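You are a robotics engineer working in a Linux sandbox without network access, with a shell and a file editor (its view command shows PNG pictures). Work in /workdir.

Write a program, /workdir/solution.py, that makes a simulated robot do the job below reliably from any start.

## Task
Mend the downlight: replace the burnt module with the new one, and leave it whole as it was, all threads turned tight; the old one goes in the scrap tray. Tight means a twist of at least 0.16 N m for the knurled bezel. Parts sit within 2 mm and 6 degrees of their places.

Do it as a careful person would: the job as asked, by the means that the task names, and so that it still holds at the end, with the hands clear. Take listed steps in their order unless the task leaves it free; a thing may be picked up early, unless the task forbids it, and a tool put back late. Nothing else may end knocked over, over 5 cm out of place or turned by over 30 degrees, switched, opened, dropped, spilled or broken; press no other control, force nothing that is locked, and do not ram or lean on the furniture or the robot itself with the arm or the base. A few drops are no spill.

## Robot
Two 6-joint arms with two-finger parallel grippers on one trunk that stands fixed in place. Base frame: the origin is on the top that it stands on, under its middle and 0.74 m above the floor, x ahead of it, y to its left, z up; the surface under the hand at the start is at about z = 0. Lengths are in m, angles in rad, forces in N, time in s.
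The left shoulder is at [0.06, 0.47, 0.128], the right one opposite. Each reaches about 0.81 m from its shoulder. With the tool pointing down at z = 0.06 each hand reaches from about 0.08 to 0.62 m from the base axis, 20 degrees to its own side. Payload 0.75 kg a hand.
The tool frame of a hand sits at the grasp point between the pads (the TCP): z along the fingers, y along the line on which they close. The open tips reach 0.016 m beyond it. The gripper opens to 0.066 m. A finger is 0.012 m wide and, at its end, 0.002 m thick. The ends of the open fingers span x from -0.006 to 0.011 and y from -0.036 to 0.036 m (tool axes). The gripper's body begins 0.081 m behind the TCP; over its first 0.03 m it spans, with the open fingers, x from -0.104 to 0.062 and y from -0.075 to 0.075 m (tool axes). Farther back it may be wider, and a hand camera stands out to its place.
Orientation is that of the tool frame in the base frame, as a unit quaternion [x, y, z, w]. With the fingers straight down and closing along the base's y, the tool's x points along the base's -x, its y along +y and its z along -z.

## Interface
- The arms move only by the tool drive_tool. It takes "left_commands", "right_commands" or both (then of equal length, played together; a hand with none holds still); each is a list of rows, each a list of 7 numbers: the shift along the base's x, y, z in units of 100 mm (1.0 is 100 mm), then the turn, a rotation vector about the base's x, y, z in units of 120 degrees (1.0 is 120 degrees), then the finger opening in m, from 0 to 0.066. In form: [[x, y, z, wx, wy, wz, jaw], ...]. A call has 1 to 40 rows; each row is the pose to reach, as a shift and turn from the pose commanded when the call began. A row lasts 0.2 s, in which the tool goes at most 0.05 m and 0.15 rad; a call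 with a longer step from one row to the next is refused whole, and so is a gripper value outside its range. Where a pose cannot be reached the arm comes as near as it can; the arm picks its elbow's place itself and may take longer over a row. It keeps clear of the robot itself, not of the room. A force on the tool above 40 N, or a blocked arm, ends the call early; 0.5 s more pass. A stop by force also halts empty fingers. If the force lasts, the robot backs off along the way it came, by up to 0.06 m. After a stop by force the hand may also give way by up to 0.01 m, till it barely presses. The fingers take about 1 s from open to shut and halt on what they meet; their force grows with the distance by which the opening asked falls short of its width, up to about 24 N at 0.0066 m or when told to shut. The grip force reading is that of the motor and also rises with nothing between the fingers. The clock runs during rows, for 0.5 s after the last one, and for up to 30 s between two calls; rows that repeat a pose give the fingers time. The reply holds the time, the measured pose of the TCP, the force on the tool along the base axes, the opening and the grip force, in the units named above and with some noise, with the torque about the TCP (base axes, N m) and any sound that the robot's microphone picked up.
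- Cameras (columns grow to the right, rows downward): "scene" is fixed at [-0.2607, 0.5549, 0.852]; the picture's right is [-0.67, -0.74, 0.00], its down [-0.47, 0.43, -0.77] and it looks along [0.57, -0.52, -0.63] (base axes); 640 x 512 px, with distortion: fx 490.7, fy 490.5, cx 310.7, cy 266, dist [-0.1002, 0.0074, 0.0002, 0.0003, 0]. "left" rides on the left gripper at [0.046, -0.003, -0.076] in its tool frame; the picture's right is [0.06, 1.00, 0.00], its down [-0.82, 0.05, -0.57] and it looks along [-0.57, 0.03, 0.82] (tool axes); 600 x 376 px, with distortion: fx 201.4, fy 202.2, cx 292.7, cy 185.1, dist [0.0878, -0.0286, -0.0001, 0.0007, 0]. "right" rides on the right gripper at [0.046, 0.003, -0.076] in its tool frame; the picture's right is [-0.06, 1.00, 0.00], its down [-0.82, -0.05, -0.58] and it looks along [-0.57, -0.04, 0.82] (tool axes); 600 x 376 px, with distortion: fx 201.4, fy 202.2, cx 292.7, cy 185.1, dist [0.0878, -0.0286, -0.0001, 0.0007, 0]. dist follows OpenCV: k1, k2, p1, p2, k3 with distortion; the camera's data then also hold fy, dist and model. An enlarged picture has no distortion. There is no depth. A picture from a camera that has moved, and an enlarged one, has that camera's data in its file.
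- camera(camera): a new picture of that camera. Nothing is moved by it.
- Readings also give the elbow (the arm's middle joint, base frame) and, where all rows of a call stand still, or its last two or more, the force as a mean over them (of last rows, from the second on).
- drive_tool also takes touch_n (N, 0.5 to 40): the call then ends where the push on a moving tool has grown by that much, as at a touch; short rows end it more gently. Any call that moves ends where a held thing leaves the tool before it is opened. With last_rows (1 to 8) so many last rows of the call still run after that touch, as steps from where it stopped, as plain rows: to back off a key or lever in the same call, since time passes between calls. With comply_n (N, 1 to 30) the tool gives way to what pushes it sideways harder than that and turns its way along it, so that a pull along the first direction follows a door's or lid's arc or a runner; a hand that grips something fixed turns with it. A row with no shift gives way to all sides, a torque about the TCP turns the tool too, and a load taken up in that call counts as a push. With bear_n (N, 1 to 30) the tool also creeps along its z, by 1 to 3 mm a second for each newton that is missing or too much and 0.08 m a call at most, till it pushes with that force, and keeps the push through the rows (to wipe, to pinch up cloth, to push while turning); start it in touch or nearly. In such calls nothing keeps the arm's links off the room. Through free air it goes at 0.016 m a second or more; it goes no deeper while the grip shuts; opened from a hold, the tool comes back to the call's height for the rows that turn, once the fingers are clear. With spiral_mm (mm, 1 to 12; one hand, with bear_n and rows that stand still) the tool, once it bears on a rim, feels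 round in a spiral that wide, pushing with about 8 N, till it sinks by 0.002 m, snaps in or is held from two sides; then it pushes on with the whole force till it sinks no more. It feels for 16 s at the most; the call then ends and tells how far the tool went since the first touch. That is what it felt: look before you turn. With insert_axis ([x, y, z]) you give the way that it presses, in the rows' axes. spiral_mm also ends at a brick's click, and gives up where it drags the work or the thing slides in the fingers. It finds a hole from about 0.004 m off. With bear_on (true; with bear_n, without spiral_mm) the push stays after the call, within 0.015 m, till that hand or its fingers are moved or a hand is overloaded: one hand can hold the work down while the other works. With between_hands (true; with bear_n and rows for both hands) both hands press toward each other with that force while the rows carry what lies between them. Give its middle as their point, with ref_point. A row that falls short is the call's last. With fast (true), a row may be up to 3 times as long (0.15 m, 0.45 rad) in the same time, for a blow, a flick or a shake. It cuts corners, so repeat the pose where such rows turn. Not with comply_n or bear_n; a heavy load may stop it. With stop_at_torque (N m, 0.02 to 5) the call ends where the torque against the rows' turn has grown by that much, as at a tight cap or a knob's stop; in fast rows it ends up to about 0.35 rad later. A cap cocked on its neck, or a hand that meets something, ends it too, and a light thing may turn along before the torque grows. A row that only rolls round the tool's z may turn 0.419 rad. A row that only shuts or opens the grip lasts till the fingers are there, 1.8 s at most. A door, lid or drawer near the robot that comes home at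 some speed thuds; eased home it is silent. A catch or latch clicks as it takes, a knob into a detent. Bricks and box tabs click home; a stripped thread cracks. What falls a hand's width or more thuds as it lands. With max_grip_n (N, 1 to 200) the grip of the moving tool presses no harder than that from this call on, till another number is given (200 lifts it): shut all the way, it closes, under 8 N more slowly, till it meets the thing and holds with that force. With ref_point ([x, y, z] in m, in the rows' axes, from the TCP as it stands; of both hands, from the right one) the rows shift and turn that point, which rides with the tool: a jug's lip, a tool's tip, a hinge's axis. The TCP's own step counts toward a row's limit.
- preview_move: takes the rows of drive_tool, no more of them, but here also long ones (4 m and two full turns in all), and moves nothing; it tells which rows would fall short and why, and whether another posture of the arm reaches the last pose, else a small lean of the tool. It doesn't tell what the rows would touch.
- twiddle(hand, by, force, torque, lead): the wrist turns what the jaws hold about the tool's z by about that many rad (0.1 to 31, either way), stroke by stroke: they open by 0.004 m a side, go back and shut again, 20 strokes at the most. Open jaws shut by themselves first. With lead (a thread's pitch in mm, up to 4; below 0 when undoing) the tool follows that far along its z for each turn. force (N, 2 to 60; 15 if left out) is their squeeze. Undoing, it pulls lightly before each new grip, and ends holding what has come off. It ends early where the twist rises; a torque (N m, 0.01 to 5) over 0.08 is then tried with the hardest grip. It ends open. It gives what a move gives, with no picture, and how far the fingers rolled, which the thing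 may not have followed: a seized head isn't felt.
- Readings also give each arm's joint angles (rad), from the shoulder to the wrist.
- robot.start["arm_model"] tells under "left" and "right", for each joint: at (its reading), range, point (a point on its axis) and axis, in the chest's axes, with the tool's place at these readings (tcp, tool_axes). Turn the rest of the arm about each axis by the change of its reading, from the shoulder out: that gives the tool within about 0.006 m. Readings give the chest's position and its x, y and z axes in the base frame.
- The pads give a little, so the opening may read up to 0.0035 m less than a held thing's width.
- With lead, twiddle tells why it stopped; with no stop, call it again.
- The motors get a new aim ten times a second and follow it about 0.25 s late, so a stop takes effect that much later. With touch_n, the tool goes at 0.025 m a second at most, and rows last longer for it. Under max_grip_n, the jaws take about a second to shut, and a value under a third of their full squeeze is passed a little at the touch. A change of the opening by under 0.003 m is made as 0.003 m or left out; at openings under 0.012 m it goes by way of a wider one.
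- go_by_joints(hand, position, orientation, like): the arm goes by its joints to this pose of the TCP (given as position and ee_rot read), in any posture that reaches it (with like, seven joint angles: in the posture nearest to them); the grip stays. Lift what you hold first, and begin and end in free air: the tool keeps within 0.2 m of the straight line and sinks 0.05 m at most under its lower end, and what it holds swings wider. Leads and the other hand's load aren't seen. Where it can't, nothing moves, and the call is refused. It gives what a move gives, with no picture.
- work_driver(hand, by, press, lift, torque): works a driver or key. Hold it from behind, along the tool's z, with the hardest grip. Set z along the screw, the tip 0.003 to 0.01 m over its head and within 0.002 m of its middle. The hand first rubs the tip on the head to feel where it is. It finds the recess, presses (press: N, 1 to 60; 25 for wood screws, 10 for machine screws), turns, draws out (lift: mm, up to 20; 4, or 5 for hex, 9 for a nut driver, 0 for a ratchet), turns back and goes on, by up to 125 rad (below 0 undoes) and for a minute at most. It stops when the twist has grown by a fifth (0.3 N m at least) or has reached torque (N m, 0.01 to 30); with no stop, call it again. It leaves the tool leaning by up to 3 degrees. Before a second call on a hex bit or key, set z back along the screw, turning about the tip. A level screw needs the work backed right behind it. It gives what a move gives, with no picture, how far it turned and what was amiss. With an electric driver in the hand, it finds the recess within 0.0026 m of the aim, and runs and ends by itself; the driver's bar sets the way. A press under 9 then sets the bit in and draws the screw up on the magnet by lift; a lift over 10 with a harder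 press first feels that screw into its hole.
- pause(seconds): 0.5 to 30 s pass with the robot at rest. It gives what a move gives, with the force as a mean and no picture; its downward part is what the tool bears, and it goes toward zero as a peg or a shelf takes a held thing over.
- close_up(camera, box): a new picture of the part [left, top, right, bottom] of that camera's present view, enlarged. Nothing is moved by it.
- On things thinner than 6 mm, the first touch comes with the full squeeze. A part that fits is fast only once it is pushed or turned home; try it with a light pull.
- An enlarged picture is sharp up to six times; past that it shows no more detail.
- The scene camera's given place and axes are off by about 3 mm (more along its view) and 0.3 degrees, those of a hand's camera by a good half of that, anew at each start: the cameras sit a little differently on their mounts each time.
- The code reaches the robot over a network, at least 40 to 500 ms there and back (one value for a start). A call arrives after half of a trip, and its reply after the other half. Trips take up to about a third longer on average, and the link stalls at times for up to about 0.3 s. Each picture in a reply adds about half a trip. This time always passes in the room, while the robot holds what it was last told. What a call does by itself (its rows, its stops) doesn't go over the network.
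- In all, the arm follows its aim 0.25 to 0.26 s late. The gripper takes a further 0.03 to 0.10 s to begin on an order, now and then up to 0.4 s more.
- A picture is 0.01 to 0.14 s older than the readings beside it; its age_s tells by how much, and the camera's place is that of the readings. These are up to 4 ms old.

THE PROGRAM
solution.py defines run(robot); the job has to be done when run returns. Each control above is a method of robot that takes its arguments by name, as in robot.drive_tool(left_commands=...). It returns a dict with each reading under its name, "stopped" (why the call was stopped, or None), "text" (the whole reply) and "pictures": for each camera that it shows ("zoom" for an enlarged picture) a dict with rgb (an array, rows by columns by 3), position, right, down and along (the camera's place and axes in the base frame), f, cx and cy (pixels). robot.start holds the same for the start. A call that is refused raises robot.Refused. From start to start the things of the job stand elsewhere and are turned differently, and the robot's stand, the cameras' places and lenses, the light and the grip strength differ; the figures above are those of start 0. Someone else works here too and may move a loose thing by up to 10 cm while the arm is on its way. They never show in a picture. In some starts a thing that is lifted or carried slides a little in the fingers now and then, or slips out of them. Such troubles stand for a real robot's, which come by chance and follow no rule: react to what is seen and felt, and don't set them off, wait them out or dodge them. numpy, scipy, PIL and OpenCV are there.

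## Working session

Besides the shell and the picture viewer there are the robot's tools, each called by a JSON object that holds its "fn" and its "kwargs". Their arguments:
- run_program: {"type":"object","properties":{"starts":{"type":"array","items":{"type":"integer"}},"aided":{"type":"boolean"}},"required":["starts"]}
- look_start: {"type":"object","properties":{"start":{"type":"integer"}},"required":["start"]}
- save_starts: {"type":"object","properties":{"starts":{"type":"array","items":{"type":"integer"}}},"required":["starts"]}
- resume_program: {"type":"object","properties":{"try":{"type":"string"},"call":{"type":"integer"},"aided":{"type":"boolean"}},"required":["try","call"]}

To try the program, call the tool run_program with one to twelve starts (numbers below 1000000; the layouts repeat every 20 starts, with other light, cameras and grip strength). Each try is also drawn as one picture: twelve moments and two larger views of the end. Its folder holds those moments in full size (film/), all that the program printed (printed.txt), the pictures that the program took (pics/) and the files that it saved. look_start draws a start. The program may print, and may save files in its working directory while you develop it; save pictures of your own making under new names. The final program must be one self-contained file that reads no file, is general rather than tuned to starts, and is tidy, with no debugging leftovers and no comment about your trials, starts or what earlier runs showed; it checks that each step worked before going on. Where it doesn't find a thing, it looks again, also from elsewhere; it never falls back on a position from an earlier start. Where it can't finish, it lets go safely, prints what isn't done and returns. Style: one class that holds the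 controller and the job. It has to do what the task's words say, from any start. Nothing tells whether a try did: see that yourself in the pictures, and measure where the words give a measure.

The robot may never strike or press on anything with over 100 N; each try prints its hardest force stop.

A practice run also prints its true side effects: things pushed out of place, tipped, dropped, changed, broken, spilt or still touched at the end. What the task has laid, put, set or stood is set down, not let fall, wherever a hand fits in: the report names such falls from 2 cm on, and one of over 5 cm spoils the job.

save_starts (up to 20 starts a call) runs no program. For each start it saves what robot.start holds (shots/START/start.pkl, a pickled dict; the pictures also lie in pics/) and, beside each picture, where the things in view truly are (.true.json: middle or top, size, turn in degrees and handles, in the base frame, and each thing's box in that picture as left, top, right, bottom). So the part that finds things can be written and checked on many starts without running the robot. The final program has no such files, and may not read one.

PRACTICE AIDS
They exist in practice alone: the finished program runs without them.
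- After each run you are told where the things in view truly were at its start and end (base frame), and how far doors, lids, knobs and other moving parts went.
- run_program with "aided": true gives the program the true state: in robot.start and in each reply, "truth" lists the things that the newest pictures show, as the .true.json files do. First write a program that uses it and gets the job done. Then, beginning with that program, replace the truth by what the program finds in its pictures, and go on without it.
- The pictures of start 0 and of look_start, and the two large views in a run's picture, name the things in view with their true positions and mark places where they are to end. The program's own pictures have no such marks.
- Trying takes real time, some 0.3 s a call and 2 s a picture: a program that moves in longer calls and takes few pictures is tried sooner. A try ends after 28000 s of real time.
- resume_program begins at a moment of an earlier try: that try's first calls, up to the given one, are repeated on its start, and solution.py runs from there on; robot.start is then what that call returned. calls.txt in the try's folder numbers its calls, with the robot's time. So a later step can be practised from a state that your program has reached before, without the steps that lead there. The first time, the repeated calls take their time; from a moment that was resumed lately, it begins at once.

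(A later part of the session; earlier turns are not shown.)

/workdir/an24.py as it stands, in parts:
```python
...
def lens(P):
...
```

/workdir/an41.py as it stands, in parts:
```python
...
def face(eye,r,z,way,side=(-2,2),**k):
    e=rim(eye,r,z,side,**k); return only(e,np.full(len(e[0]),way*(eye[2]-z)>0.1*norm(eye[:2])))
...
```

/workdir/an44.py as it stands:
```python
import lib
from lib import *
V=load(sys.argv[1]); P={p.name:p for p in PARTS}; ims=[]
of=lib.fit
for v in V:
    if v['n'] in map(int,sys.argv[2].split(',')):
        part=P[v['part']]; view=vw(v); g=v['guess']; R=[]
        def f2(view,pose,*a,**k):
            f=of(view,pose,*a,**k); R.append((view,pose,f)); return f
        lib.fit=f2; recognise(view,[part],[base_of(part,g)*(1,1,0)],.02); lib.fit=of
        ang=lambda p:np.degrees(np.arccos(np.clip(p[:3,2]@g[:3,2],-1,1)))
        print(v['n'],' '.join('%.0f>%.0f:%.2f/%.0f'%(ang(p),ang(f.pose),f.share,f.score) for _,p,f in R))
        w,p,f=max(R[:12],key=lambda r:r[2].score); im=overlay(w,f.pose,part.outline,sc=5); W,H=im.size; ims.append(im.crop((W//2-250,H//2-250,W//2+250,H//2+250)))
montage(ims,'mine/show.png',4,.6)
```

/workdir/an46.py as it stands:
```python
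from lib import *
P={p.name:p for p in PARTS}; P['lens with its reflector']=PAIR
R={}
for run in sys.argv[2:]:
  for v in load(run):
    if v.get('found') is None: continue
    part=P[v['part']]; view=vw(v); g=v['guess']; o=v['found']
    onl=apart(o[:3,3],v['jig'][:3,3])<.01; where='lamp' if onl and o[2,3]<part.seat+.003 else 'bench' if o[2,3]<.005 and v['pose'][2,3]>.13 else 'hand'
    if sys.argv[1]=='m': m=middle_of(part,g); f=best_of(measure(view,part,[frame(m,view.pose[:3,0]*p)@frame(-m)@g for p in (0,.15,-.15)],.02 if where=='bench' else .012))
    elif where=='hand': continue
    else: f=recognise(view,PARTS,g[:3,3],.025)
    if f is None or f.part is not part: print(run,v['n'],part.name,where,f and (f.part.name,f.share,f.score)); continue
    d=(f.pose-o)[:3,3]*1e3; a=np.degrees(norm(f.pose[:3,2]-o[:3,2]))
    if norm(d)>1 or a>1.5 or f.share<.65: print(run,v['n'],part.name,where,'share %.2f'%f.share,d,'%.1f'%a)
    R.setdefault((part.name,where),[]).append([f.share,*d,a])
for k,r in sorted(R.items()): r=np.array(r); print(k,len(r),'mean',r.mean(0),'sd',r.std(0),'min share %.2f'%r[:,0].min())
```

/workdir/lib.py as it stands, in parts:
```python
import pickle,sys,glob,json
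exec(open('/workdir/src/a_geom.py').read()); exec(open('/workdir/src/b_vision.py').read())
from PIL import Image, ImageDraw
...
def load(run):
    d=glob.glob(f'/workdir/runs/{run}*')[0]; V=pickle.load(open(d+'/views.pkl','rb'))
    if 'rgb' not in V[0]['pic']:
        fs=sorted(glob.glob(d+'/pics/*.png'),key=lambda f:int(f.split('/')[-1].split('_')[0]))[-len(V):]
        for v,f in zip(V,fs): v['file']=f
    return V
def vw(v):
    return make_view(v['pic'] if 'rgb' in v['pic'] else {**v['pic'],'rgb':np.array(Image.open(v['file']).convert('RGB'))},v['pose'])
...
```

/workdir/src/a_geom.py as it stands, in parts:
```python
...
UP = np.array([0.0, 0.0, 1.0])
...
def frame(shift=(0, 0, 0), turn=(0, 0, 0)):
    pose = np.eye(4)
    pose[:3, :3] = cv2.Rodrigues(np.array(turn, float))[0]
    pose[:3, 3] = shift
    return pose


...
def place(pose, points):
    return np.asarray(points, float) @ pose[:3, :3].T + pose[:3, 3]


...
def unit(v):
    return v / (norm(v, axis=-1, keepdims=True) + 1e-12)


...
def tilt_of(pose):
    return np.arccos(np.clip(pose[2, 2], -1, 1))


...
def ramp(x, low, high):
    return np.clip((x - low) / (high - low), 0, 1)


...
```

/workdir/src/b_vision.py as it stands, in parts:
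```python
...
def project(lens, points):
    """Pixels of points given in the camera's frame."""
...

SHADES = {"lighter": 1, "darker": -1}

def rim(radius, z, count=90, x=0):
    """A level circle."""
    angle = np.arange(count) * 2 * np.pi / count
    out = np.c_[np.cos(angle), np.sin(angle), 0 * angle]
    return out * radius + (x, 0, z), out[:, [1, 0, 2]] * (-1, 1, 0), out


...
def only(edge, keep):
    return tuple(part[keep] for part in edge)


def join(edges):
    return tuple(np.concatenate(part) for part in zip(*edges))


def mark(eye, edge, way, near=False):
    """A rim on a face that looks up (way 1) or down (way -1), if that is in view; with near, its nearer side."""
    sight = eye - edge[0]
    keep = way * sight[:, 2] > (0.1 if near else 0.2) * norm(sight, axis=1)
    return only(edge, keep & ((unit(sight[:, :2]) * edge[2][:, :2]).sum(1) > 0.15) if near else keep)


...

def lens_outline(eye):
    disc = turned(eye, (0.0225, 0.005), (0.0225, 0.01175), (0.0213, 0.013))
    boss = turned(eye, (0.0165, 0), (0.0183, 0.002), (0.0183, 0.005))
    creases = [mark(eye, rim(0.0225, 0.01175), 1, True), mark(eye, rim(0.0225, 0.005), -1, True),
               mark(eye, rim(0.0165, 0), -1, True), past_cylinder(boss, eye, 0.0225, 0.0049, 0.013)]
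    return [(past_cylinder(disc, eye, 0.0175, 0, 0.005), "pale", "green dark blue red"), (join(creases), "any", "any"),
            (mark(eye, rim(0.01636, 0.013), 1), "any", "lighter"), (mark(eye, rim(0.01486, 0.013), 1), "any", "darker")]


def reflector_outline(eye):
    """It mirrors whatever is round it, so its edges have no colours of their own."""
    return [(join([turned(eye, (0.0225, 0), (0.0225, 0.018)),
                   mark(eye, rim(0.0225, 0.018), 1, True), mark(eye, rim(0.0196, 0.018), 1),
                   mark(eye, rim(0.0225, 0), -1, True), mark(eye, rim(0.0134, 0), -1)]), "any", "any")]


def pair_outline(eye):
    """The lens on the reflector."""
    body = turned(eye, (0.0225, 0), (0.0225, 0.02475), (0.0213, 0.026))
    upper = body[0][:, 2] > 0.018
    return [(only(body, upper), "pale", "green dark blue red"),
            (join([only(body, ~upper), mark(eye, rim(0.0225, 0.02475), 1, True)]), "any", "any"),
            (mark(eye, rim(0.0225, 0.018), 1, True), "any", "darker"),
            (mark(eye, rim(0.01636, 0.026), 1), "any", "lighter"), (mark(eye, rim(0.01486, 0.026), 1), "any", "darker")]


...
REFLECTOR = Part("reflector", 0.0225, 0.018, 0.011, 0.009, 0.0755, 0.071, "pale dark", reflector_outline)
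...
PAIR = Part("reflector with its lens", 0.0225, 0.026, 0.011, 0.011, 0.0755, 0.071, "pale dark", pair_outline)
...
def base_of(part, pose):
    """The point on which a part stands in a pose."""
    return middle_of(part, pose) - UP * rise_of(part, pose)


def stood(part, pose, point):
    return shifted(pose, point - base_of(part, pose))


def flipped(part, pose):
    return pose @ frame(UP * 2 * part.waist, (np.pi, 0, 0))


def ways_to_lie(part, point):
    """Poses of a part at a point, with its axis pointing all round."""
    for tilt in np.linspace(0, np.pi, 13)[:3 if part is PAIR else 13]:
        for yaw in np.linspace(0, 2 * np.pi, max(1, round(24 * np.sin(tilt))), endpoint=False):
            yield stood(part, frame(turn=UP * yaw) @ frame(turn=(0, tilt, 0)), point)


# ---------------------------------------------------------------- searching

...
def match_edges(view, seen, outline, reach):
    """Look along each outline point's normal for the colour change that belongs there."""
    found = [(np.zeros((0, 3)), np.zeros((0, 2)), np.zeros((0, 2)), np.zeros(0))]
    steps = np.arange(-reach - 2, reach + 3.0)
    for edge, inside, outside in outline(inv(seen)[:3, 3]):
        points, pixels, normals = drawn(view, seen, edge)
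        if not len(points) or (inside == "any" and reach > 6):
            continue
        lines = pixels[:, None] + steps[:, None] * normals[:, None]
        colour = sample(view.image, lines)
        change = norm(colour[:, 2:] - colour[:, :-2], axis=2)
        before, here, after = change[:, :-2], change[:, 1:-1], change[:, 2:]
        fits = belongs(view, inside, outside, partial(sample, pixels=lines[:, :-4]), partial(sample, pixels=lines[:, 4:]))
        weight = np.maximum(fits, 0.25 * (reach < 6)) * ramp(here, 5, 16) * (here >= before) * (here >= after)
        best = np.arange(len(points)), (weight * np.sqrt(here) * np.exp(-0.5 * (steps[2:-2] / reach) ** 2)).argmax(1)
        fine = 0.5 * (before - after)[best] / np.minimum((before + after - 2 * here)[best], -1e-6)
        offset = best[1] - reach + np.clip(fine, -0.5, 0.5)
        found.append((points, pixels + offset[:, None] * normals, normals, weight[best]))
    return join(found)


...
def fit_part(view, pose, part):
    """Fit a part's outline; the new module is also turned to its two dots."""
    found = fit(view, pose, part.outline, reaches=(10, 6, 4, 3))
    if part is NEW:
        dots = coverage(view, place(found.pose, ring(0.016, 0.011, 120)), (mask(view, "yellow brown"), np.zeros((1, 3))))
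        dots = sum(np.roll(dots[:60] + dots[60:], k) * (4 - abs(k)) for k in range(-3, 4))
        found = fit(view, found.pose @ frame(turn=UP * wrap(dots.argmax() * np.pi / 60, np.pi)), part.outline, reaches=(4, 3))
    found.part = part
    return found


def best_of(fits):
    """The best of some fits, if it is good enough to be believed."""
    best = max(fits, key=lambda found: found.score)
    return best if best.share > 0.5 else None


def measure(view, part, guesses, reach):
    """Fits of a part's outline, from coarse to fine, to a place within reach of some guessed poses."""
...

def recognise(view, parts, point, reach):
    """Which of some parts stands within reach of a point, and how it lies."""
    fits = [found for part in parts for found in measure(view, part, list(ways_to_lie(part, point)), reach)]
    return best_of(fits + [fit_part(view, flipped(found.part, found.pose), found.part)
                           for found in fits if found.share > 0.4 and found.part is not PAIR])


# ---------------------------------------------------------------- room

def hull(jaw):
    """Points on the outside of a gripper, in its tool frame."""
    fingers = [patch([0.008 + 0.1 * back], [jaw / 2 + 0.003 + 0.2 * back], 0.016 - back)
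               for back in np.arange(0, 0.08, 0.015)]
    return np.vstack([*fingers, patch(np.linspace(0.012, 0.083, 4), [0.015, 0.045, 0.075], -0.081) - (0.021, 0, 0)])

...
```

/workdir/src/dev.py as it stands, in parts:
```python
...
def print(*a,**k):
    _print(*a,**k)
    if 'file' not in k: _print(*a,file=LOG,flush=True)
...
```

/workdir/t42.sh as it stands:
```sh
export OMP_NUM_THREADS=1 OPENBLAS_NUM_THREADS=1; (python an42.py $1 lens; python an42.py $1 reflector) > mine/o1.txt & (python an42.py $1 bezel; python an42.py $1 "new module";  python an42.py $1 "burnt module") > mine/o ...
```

View /workdir/mine/show.png

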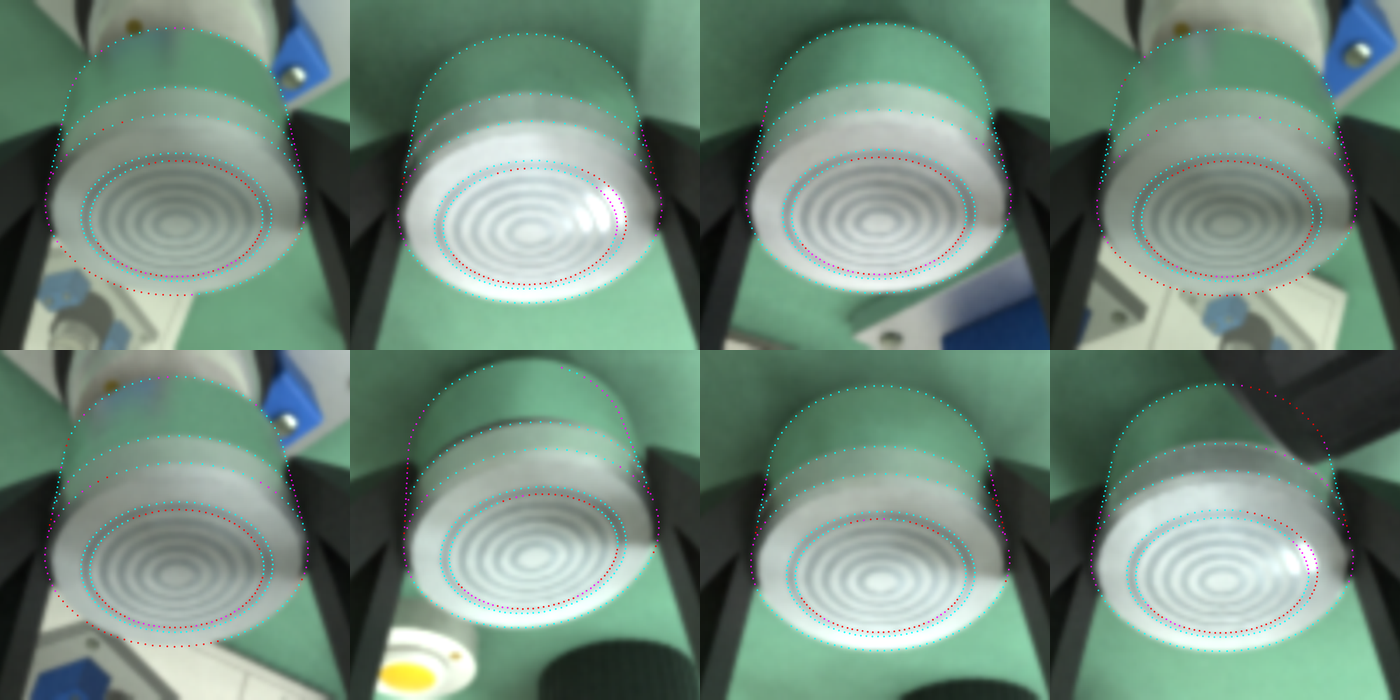

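```bash
cd /workdir; python - <<'E'
p='src/b_vision.py'; s=open(p).read()
s=s.replace("reaches=(10, 6, 4, 3))","reaches=(5, 4, 3, 3))").replace(' or (inside == "any" and reach > 6)','').replace("0.25 * (reach < 6)","0.25")
open(p,'w').write(s)
E
export OMP_NUM_THREADS=1 OPENBLAS_NUM_THREADS=1; time (python an46.py m $(cd runs; ls -d 027* | grep -v t40) > mine/o1.txt & python an46.py m $(cd runs; ls -d 028*) > mine/o2.txt; wait); cat mine/o1.txt mine/o2.txt | grep -v "^("; grep "^(" mine/o2.txt; bash t42.sh bench,scene,lean,held,lamp
```

```text
027_start30 105 reflector with its lens lamp share 0.94 [ 0.47 -0.59 -1.16] 0.2
027_start30 207 reflector with its lens hand None
027_start31 115 reflector with its lens lamp share 0.94 [ 0.44 -0.65 -1.22] 0.2
027_start33 122 reflector with its lens lamp share 0.91 [ 0.25 -0.56 -0.96] 0.4
027_start34 140 reflector with its lens hand share 0.83 [ 0.32 -0.63 -0.72] 0.1
027_start34 225 reflector with its lens hand share 0.86 [ 0.45 -0.76 -0.89] 0.2
027_start37 325 bezel lamp share 0.63 [-0.11  0.19  0.24] 0.1
027_start38 105 reflector with its lens lamp share 0.93 [ 0.41  0.57 -1.09] 0.1
027_start41 188 burnt module hand share 0.62 [ 0.01 -0.01 -0.03] 0.0
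028_start46 354 reflector with its lens hand share 0.73 [-0.59 -1.47  1.03] 1.0
028_start49 136 reflector with its lens hand share 0.80 [-1.39 -1.44  1.45] 1.2
('bezel', 'bench') 10 mean [ 0.95 -0.08 -0.02  0.18  0.05] sd [0.03 0.02 0.08 0.03 0.03] min share 0.89
('bezel', 'hand') 30 mean [ 0.83 -0.11 -0.05  0.14  0.07] sd [0.02 0.03 0.16 0.01 0.03] min share 0.77
('bezel', 'lamp') 103 mean [ 0.78 -0.12 -0.06  0.22  0.09] sd [0.04 0.02 0.15 0.04 0.01] min share 0.68
('burnt module', 'bench') 12 mean [ 0.85 -0.    0.    0.02  0.03] sd [0.05 0.01 0.01 0.02 0.02] min share 0.78
('burnt module', 'hand') 54 mean [ 0.78 -0.01  0.    0.01  0.02] sd [0.04 0.01 0.01 0.01 0.01] min share 0.67
('burnt module', 'lamp') 11 mean [ 0.91 -0.   -0.    0.02  0.02] sd [0.04 0.   0.   0.01 0.01] min share 0.81
('new module', 'bench') 20 mean [ 0.87  0.   -0.    0.01  0.02] sd [0.02 0.   0.01 0.02 0.02] min share 0.84
('new module', 'hand') 36 mean [ 0.86  0.01  0.02 -0.02  0.04] sd [0.04 0.01 0.03 0.02 0.02] min share 0.78
('new module', 'lamp') 11 mean [ 0.82  0.01  0.01 -0.    0.04] sd [0.03 0.01 0.01 0.02 0.02] min share 0.77
('reflector with its lens', 'bench') 11 mean [ 0.93 -0.03  0.02 -0.07  0.15] sd [0.03 0.04 0.07 0.05 0.09] min share 0.86
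('reflector with its lens', 'hand') 34 mean [ 0.83 -0.06 -0.1   0.07  0.13] sd [0.06 0.25 0.34 0.3  0.25] min share 0.71
('reflector with its lens', 'lamp') 22 mean [ 0.92 -0.01 -0.02  0.    0.08] sd [0.04 0.03 0.08 0.06 0.1 ] min share 0.84
122 lens held tilt 0 NONE
153 lens held tilt 0 share 0.60 score 58 err 12 d [-0.6 -1.3 -3.9] z -7.9 t 0.6 <<<<
157 lens held tilt 91 NONE
172 lens bench tilt 91 NONE
192 lens held tilt 178 NONE
223 lens held tilt 88 NONE
241 lens bench tilt 87 NONE
247 lens lean tilt 87 NONE
292 lens held tilt 1 NONE
339 reflector bench tilt 0 NONE
353 reflector held tilt 91 share 0.53 score 24 err 25 d [ 1.2 -12.1 0.9] z 13.9 t 0.3 <<<<
368 reflector bench tilt 91 share 0.54 score 33 err 1 d [-0.9 2.4 -3.9] z -6.9 t 0.6 
372 reflector bench tilt 91 NONE
384 reflector held tilt 91 share 0.91 score 74 err 179 d [0.2 0.8 1. ] z -1.9 t 0.5 <<<<
388 reflector held tilt 179 share 0.95 score 80 err 179 d [ 0.5 -1.4 1.1] z 14.7 t 0.5 <<<<
434 reflector bench tilt 89 share 0.51 score 17 err 178 d [-5.1 0.4 0.2] z -1.8 t 0.8 <<<<
438 reflector bench tilt 89 share 0.69 score 69 err 3 d [ 0.4 -1.1 -1.2] z -3.0 t 0.5 
440 reflector bench tilt 89 share 0.67 score 37 err 1 d [3.4 0.4 1.6] z -0.1 t 0.6 
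441 reflector scene tilt 89 share 0.67 score 67 err 2 d [1.8 0.9 3.3] z 1.7 t 0.8 
444 reflector lean tilt 89 share 0.67 score 64 err 3 d [ 0.2 -1. -0.9] z -2.7 t 0.5 
453 reflector held tilt 89 NONE
457 reflector held tilt 2 share 0.87 score 68 err 178 d [-0.3 -0.1 0.4] z 13.8 t 0.4 <<<<
478 reflector bench tilt 2 share 0.58 score 42 err 11 d [ 1.3 0.2 -10.3] z -16.2 t 0.5 
933 bezel held tilt 90 NONE
967 bezel held tilt 91 share 0.57 score 24 err 2 d [0.1 0.2 3. ] z -1.4 t 0.4 
1006 bezel held tilt 179 share 0.52 score 18 err 9 d [ 6.3 -1.1 3.8] z -1.8 t 0.6 
1010 bezel held tilt 89 NONE
1045 bezel held tilt 1 share 0.62 score 32 err 1 d [-11.3 8. -2.3] z 11.8 t 0.6 
739 new held tilt 91 NONE
808 new held tilt 89 NONE
613 burnt held tilt 178 share 0.82 score 56 err 26 d [ 1.9 -1.8 -0.6] z -8.8 t 0.7 <<<<
617 burnt held tilt 88 share 0.80 score 53 err 26 d [ 1.8 0.6 -2.1] z 10.2 t 0.7 <<<<
652 burnt held tilt 3 share 0.65 score 41 err 2 d [ 0.9 -0.7 0.8] z 15.9 t 0.7 
105 lens lamp tilt 0 share 0.90 score 153 err 0 d [ 0.  -1.  -0.2] z 83.8 t 0.9 
122 lens held tilt 0 NONE
real	1m28.828s
user	2m49.456s
sys	0m0.755s
```

```bash
cd /workdir; sed -i 's/\[base_of(part,g)\*(1,1,0)\]/base_of(part,g)*(1,1,0)/; s/print(v\[.n.\],/print(v["n"],"true %.2f"%max(fit(view,shifted(g,(dx,dy,0)),part.outline,(.003,)*3+(.03,)*3,reaches=(6,6,4,3)).share for dx in (0,-.003,.003) for dy in (0,-.003,.003)),/' an44.py; python an44.py 029 172,241,247,339,368,372,434,478
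```

```text
172 true 0.53 44>44:0.49/18 29>31:0.43/7 171>174:0.39/-2 174>174:0.41/1 6>8:0.32/-29 15>14:0.36/-5 166>159:0.21/-24 161>161:0.31/-10 48>44:0.39/-2 32>37:0.36/-8 59>54:0.37/-5 164>162:0.43/6 44>42:0.38/-4 31>32:0.37/-6 162>160:0.23/-32 174>175:0.28/-22
241 true 0.31 49>48:0.65/48 173>172:0.46/12 49>50:0.54/27 170>170:0.42/3 167>167:0.38/-3 18>11:0.43/11 63>62:0.44/8 66>61:0.48/15 35>34:0.37/-5 34>38:0.37/-5 7>5:0.46/21 161>165:0.40/1 48>48:0.48/16 50>49:0.39/-1 5>5:0.38/-7 61>60:0.39/-3 132>128:0.23/-58
247 true 0.24 49>48:0.59/36 49>49:0.48/15 63>57:0.52/24 132>130:0.33/-23 18>12:0.43/7 173>172:0.43/6 170>169:0.40/-0 7>2:0.46/22 35>35:0.32/-13 161>170:0.60/38 34>34:0.41/1 167>171:0.40/-0 170>170:0.50/20 48>49:0.38/-4 57>56:0.40/0 2>1:0.44/13 10>8:0.37/-10 124>125:0.17/-74 179>175:0.30/-19
339 true 0.97 150>147:0.60/49 15>15:0.58/43 150>146:0.54/34 150>145:0.66/62 15>18:0.66/60 15>16:0.50/22 180>180:0.47/13 30>28:0.56/37 30>30:0.52/28 165>163:0.59/43 15>13:0.59/44 30>27:0.60/48 145>144:0.46/15 18>18:0.39/-2 147>146:0.44/9 27>24:0.58/43 36>36:0.49/22 34>33:0.51/26 156>157:0.44/9
368 true 0.78 15>15:0.49/13 165>166:0.45/9 6>1:0.69/69 104>111:0.36/-10 99>99:0.41/1 70>72:0.28/-28 174>176:0.42/4 76>76:0.36/-11 120>123:0.39/-2 9>7:0.37/-6 88>91:0.28/-29 86>91:0.46/15 1>1:0.54/34 91>92:0.31/-21 15>14:0.37/-0 166>165:0.39/2 179>179:0.42/5
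372 true 0.73 164>172:0.52/18 49>47:0.41/3 99>94:0.25/-37 84>83:0.23/-41 59>52:0.35/-13 78>81:0.33/-16 66>64:0.32/-20 150>152:0.32/-19 84>83:0.24/-39 99>93:0.26/-13 134>138:0.32/-20 57>53:0.28/-29 172>171:0.43/4 47>47:0.32/-19 52>51:0.25/-36 93>91:0.29/-9 9>9:0.43/5
434 true 0.79 174>179:0.78/53 6>1:0.78/53 91>91:0.31/-20 103>101:0.24/-38 94>90:0.42/9 94>92:0.23/-41 88>90:0.20/-48 9>5:0.51/16 90>91:0.24/-38 79>77:0.19/-51 93>92:0.26/-11 78>79:0.17/-56 1>1:0.79/54 179>179:0.79/54 5>3:0.40/3 90>90:0.34/-0 179>179:0.79/54 1>1:0.79/54
478 true 0.98 151>149:0.59/46 150>145:0.60/46 15>14:0.57/40 178>178:0.59/42 16>17:0.56/38 149>146:0.61/51 149>148:0.58/43 13>16:0.62/50 30>31:0.62/52 167>166:0.58/41 164>163:0.54/34 152>151:0.60/47 31>30:0.43/6 146>144:0.46/14 16>15:0.41/2 151>150:0.44/10 150>151:0.38/-5 36>35:0.46/13 165>162:0.32/-18 30>31:0.46/13
```

View /workdir/mine/show.png

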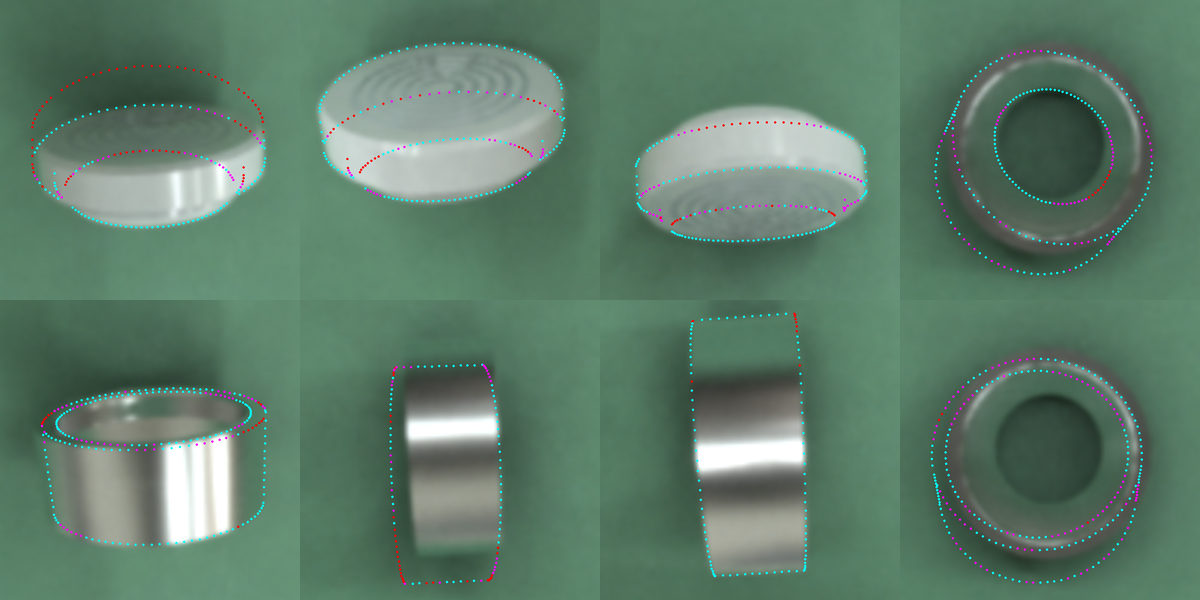

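```bash
cd /workdir; python - <<'E'
p='src/b_vision.py'; s=open(p).read()
s=s.replace('''def mark(eye, edge, way, near=False):
    """A rim on a face that looks up (way 1) or down (way -1), if that is in view; with near, its nearer side."""
    sight = eye - edge[0]
    keep = way * sight[:, 2] > (0.1 if near else 0.2) * norm(sight, axis=1)
    return only(edge, keep & ((unit(sight[:, :2]) * edge[2][:, :2]).sum(1) > 0.15) if near else keep)
''','''def mark(eye, edge, way, steep=0.2):
    """A rim on a face that looks up (way 1) or down (way -1), where it is seen steeply enough."""
    return only(edge, way * unit(eye - edge[0])[:, 2] > steep)


def crease(eye, radius, z, way):
    """The near side of the rim of such a face."""
    edge = mark(eye, rim(radius, z), way, 0.1)
    return only(edge, (unit((eye - edge[0]) * (1, 1, 0)) * edge[2]).sum(1) > 0.15)
''')
import re
s=re.sub(r"mark\(eye, rim\(([\d.]+), ([\d.]+)\), (-?1), True\)",r"crease(eye, \1, \2, \3)",s)
s=s.replace('''def lens_outline(eye):''','''def grooves(eye, z):
    """The outermost dark ring on the lens."""
    return [(mark(eye, rim(radius, z), 1, 0.5), "any", shade) for radius, shade in ((0.01636, "lighter"), (0.01486, "darker"))]


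def lens_outline(eye):''')
s=s.replace('''(join(creases), "any", "any"),
            (mark(eye, rim(0.01636, 0.013), 1), "any", "lighter"), (mark(eye, rim(0.01486, 0.013), 1), "any", "darker")]''','''(join(creases), "any", "any"),
            *grooves(eye, 0.013)]''')
s=s.replace('''"any", "darker"),
            (mark(eye, rim(0.01636, 0.026), 1), "any", "lighter"), (mark(eye, rim(0.01486, 0.026), 1), "any", "darker")]''','''"any", "darker"), *grooves(eye, 0.026)]''')
s=s.replace("mark(eye, rim(0.0196, 0.018), 1),","mark(eye, rim(0.0196, 0.018), 1), mark(eye, rim(0.012, ZC), 1, 0.85),")
s=s.replace("SHADES = {","ZC = 0.004\nSHADES = {")
a=s.index('def ways_to_lie('); b=s.index('# ---------------------------------------------------------------- searching')
s=s[:a]+'''def ways_to_lie(part, point, tilts):
    """Poses of a part at a point, tilted by some angles in degrees, to all sides."""
    return [stood(part, frame(turn=UP * yaw) @ frame(turn=(0, tilt, 0)), point) for tilt in np.radians(tilts)
            for yaw in np.linspace(0, 2 * np.pi, max(1, round(24 * np.sin(tilt))), endpoint=False)]


def at_rest(pose):
    """Whether a round part stands on an end or lies on its side."""
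    return abs(np.sin(2 * tilt_of(pose))) < 0.25


'''+s[b:]
a=s.index('def recognise('); b=s.index('# ---------------------------------------------------------------- room')
s=s[:a]+'''def recognise(view, parts, point, reach):
    """Which of some parts stands within reach of a point, and how it lies."""
    fits = []
    for part in parts:
        for tilts in ([0, 15],) if part is PAIR else ([0, 180], [90], [15, 30, 45, 60, 75, 105, 120, 135, 150, 165]):
            fits += measure(view, part, ways_to_lie(part, point, tilts), reach)
    fits += [fit_part(view, flipped(found.part, found.pose), found.part)
             for found in fits if found.share > 0.4 and found.part is not PAIR]
    for found in fits:
        found.score += 15 * at_rest(found.pose)
    return best_of(fits)


'''+s[b:]
open(p,'w').write(s)
E
cat > an45.py <<'E'
from lib import *
V=load('029')
for v in V:
    if v['n'] in (333,335,337,339,472,474,476,478,302):
        view=vw(v); g=v['guess']; part=REFLECTOR
        f=recognise(view,[part],base_of(part,g)*(1,1,v['kind']=='lamp'),.02)
        if not f: continue
        seen=inv(view.pose)@f.pose; best=[]
        for r in np.arange(11,13,.2):
          for z in np.arange(0,8,.5):
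            pts,pix,nor,w=match_edges(view,seen,lambda e:[(rim(r/1e3,z/1e3),'any','any')],3)
            miss=((project(view.lens,place(seen,pts))-pix)*nor).sum(1); best.append((((abs(miss)<.8)*ramp(w,0,.5)).mean().round(2),r.round(1),z))
        print(v['n'],f.share,np.array(sorted(best)[::-1][:3]).tolist(),unit(inv(seen)[:3,3])[2])
E
python an45.py
```

```text
333 0.8242557006354672 [[0.91, 12.4, 3.0], [0.71, 12.4, 2.5], [0.67, 12.2, 2.0]] 0.9158867991817881
335 0.7803101184599825 [[0.86, 12.2, 2.0], [0.82, 12.2, 1.5], [0.72, 12.4, 2.5]] 0.9647764742836706
337 0.8174637500254363 [[0.82, 12.4, 3.0], [0.7, 12.2, 2.0], [0.64, 12.2, 1.5]] 0.9132138231867757
339 0.9152542372881356 [[1.0, 12.4, 1.5], [1.0, 12.4, 1.0], [1.0, 12.4, 0.5]] 0.9974448440108175
472 0.7871833070192809 [[0.86, 12.4, 3.0], [0.6, 12.4, 2.5], [0.6, 12.2, 2.5]] 0.9058508132403459
474 0.7804034309327416 [[0.84, 12.2, 2.0], [0.82, 12.2, 1.5], [0.76, 12.4, 2.5]] 0.9625661871574053
476 0.7849778479928202 [[0.72, 12.4, 3.0], [0.7, 12.2, 2.0], [0.68, 12.2, 1.5]] 0.9116182170073185
478 0.9231595758951143 [[1.0, 12.4, 2.5], [1.0, 12.4, 2.0], [1.0, 12.4, 1.5]] 0.9969547639111379
```

```bash
cd /workdir; ls; wc -l src/* src_old4/*; cat b.sh; cat src/a_geom.py
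```

```text
__pycache__
an1.py
an2.py
an20.py
an21.py
an22.py
an23.py
an24.py
an25.py
an26.py
an27.py
an28.py
an29.py
an3.py
an30.py
an31.py
an32.py
an33.py
an4.py
an40.py
an41.py
an42.py
an43.py
an44.py
an45.py
an46.py
an47.py
an48.py
an5.py
an6.py
an7.py
an8.py
b.sh
ba.py
ba1.py
ba2.py
const0.py
ctl.py
ctl2.py
ctl3.py
e1.py
e10.py
e11.py
e2.py
e3.py
e4.py
e5.py
e6.py
e7.py
e8.py
e9.py
explib.py
head.py
kin.py
lg.sh
lib.py
mine
mont.py
pics
runs
shots
show.py
solution.py
src
src_old1
src_old2
src_old3
src_old4
start0
t1.py
t2.py
t3.py
t42.sh
vis.py
   153 src/a_geom.py
   496 src/b_vision.py
   318 src/c_ctl.py
   374 src/d_job.py
    60 src/dev.py
     1 src/mark.py
    21 src/x1.py
    28 src/x2.py
    26 src/x3.py
     8 src/x4.py
    19 src/x5.py
    18 src/x6.py
     4 src/x7.py
    49 src/x8.py
   146 src_old4/a_geom.py
   349 src_old4/b_vision.py
   316 src_old4/c_ctl.py
   350 src_old4/d_job.py
    60 src_old4/dev.py
     1 src_old4/mark.py
    21 src_old4/x1.py
    28 src_old4/x2.py
    26 src_old4/x3.py
     8 src_old4/x4.py
    19 src_old4/x5.py
    18 src_old4/x6.py
     4 src_old4/x7.py
  2921 total
#!/bin/bash
cd /workdir/src; cat a_geom.py b_vision.py c_ctl.py $( [ -f d_job.py ] && echo d_job.py ) dev.py "$@" > ../solution.py; python -m py_compile ../solution.py
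"""Mend a downlight: swap its burnt module for the new one and screw it together again."""
from collections import namedtuple
from functools import partial
from types import SimpleNamespace

import cv2
import numpy as np
from numpy.linalg import inv, norm
from scipy.spatial.transform import Rotation

UP = np.array([0.0, 0.0, 1.0])
DOWN = np.diag([-1.0, 1.0, -1.0, 1.0])
OPEN = 0.066
PADS = np.array([0.0, 0.0, 0.012])  # the place in the tool's frame where parts are held
LEAN = 0.25  # of the fingers, as a rule
LEANS = -0.72, 0.98  # beyond these the gripper's body meets the bench
REACH = 0.575  # level, from the shoulder
JOINTS = [0, 1, 3, 4, 5, 6]
MIRROR = np.array([-1.0, 1, 1, -1, 1, -1])  # makes the left joints count like the right ones
PLAY = np.array([5.5, 10.0, 8.5, 2.0, 2.5, 7.0]) / 1e3  # how far each joint trails its aim
ROLL_LIMIT = 2.8
TIGHT_HEIGHT = 0.0485  # of the bezel's foot
TIGHT_TWIST = 0.16

# Spread of the arm's errors: joint offsets, give under gravity, camera mount, foot of the arm.
ARM_ERRORS = np.r_[[0.035] * 6, 0, 0.02, 0.01, 0, 0.01, 0, [0.002] * 3, [0.004] * 3, 0.008, 0.008, 0.004]


# ---------------------------------------------------------------- geometry

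def frame(shift=(0, 0, 0), turn=(0, 0, 0)):
    pose = np.eye(4)
    pose[:3, :3] = cv2.Rodrigues(np.array(turn, float))[0]
    pose[:3, 3] = shift
    return pose


def pose_of(position, axes):
    return frame(position, Rotation.from_matrix(np.array(axes, float).T).as_rotvec())


def turn_of(pose):
    return Rotation.from_matrix(pose[:3, :3]).as_rotvec()


def twist_of(pose):
    return np.r_[pose[:3, 3], turn_of(pose)]


def place(pose, points):
    return np.asarray(points, float) @ pose[:3, :3].T + pose[:3, 3]


def shifted(pose, by):
    return frame(by) @ pose


def unit(v):
    return v / (norm(v, axis=-1, keepdims=True) + 1e-12)


def wrap(angle, period=2 * np.pi):
    return (angle + period / 2) % period - period / 2


def yaw_of(pose):
    return np.arctan2(pose[1, 0], pose[0, 0])


def heading_of(tool):
    """The way a hand faces: at right angles to the line on which it closes."""
    return np.arctan2(-tool[0, 1], tool[1, 1])


def tilt_of(pose):
    return np.arccos(np.clip(pose[2, 2], -1, 1))


def swing(a, b):
    """The shortest turn that takes direction a to direction b."""
    axis = np.cross(a, b)
    return unit(axis) * np.arctan2(norm(axis), a @ b)


def tool_pose(point, heading, lean=0.0):
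    """Fingers down with their pads at a point, their tips leaning forward."""
    return frame(point, UP * heading) @ DOWN @ frame(turn=(0, -lean, 0)) @ frame(-PADS)


def lean_of(up):
    """How far a tool leans forward, given the direction in its frame that points up."""
    return np.arctan2(-up[0], -up[2])


def on_bench(pose):
    return frame(pose[:3, 3] * (1, 1, 0), UP * yaw_of(pose))


def apart(a, b):
    """The level distance between points."""
    return norm((a - b)[..., :2], axis=-1)


def ramp(x, low, high):
    return np.clip((x - low) / (high - low), 0, 1)


# ---------------------------------------------------------------- kinematics

def forward(arm, q):
    """Tool pose and Jacobian at the joint angles q."""
    pose, axes, points = np.eye(4), [], []
    for axis, point, angle in zip(arm.axes, arm.points, q - arm.zero):
        axes.append(pose[:3, :3] @ axis)
        points.append(place(pose, point))
        link = frame(turn=axis * angle)
        link[:3, 3] = point - link[:3, :3] @ point
        pose = pose @ link
    pose = pose @ arm.tool
    axes = np.array(axes)
    return pose, np.vstack([np.cross(axes, pose[:3, 3] - points).T, axes.T])


def inverse(arm, goal, q):
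    """Joint angles near q for a tool pose, or as close to it as the arm gets."""
    q = np.array(q, float)
    for _ in range(25):
        pose, jac = forward(arm, q)
        error = np.r_[goal[:3, 3] - pose[:3, 3], turn_of(goal @ inv(pose))]
        if np.abs(error).max() < 1e-5:
            break
        step = np.linalg.solve(jac.T @ jac + 1e-5 * np.eye(6), jac.T @ error)
        q += step * min(1, 0.4 / np.abs(step).max())
        q[2] = max(q[2], 0.3)
    return q


def short_steps(arm, start, end):
    """The step between two sets of joint angles, cut into pieces that fit into a row."""
    step = twist_of(inv(forward(arm, start)[0]) @ forward(arm, end)[0])
    turn_limit = 0.41 if np.array_equal(start[:5], end[:5]) else 0.14
    return np.linspace(start, end, int(max(norm(step[:3]) / 0.046, norm(step[3:]) / turn_limit)) + 2)[1:]


def true_tool(arm, q, errors):
    """Where the tool really is when the joints read q."""
    lever = forward(arm, q)[1][2]
    return shifted(forward(arm, q + errors[:6] + errors[6:12] * lever)[0], errors[18:])


def true_camera(arm, q, errors):
    return true_tool(arm, q, errors) @ frame(errors[12:15], errors[15:18]) @ arm.mount
```

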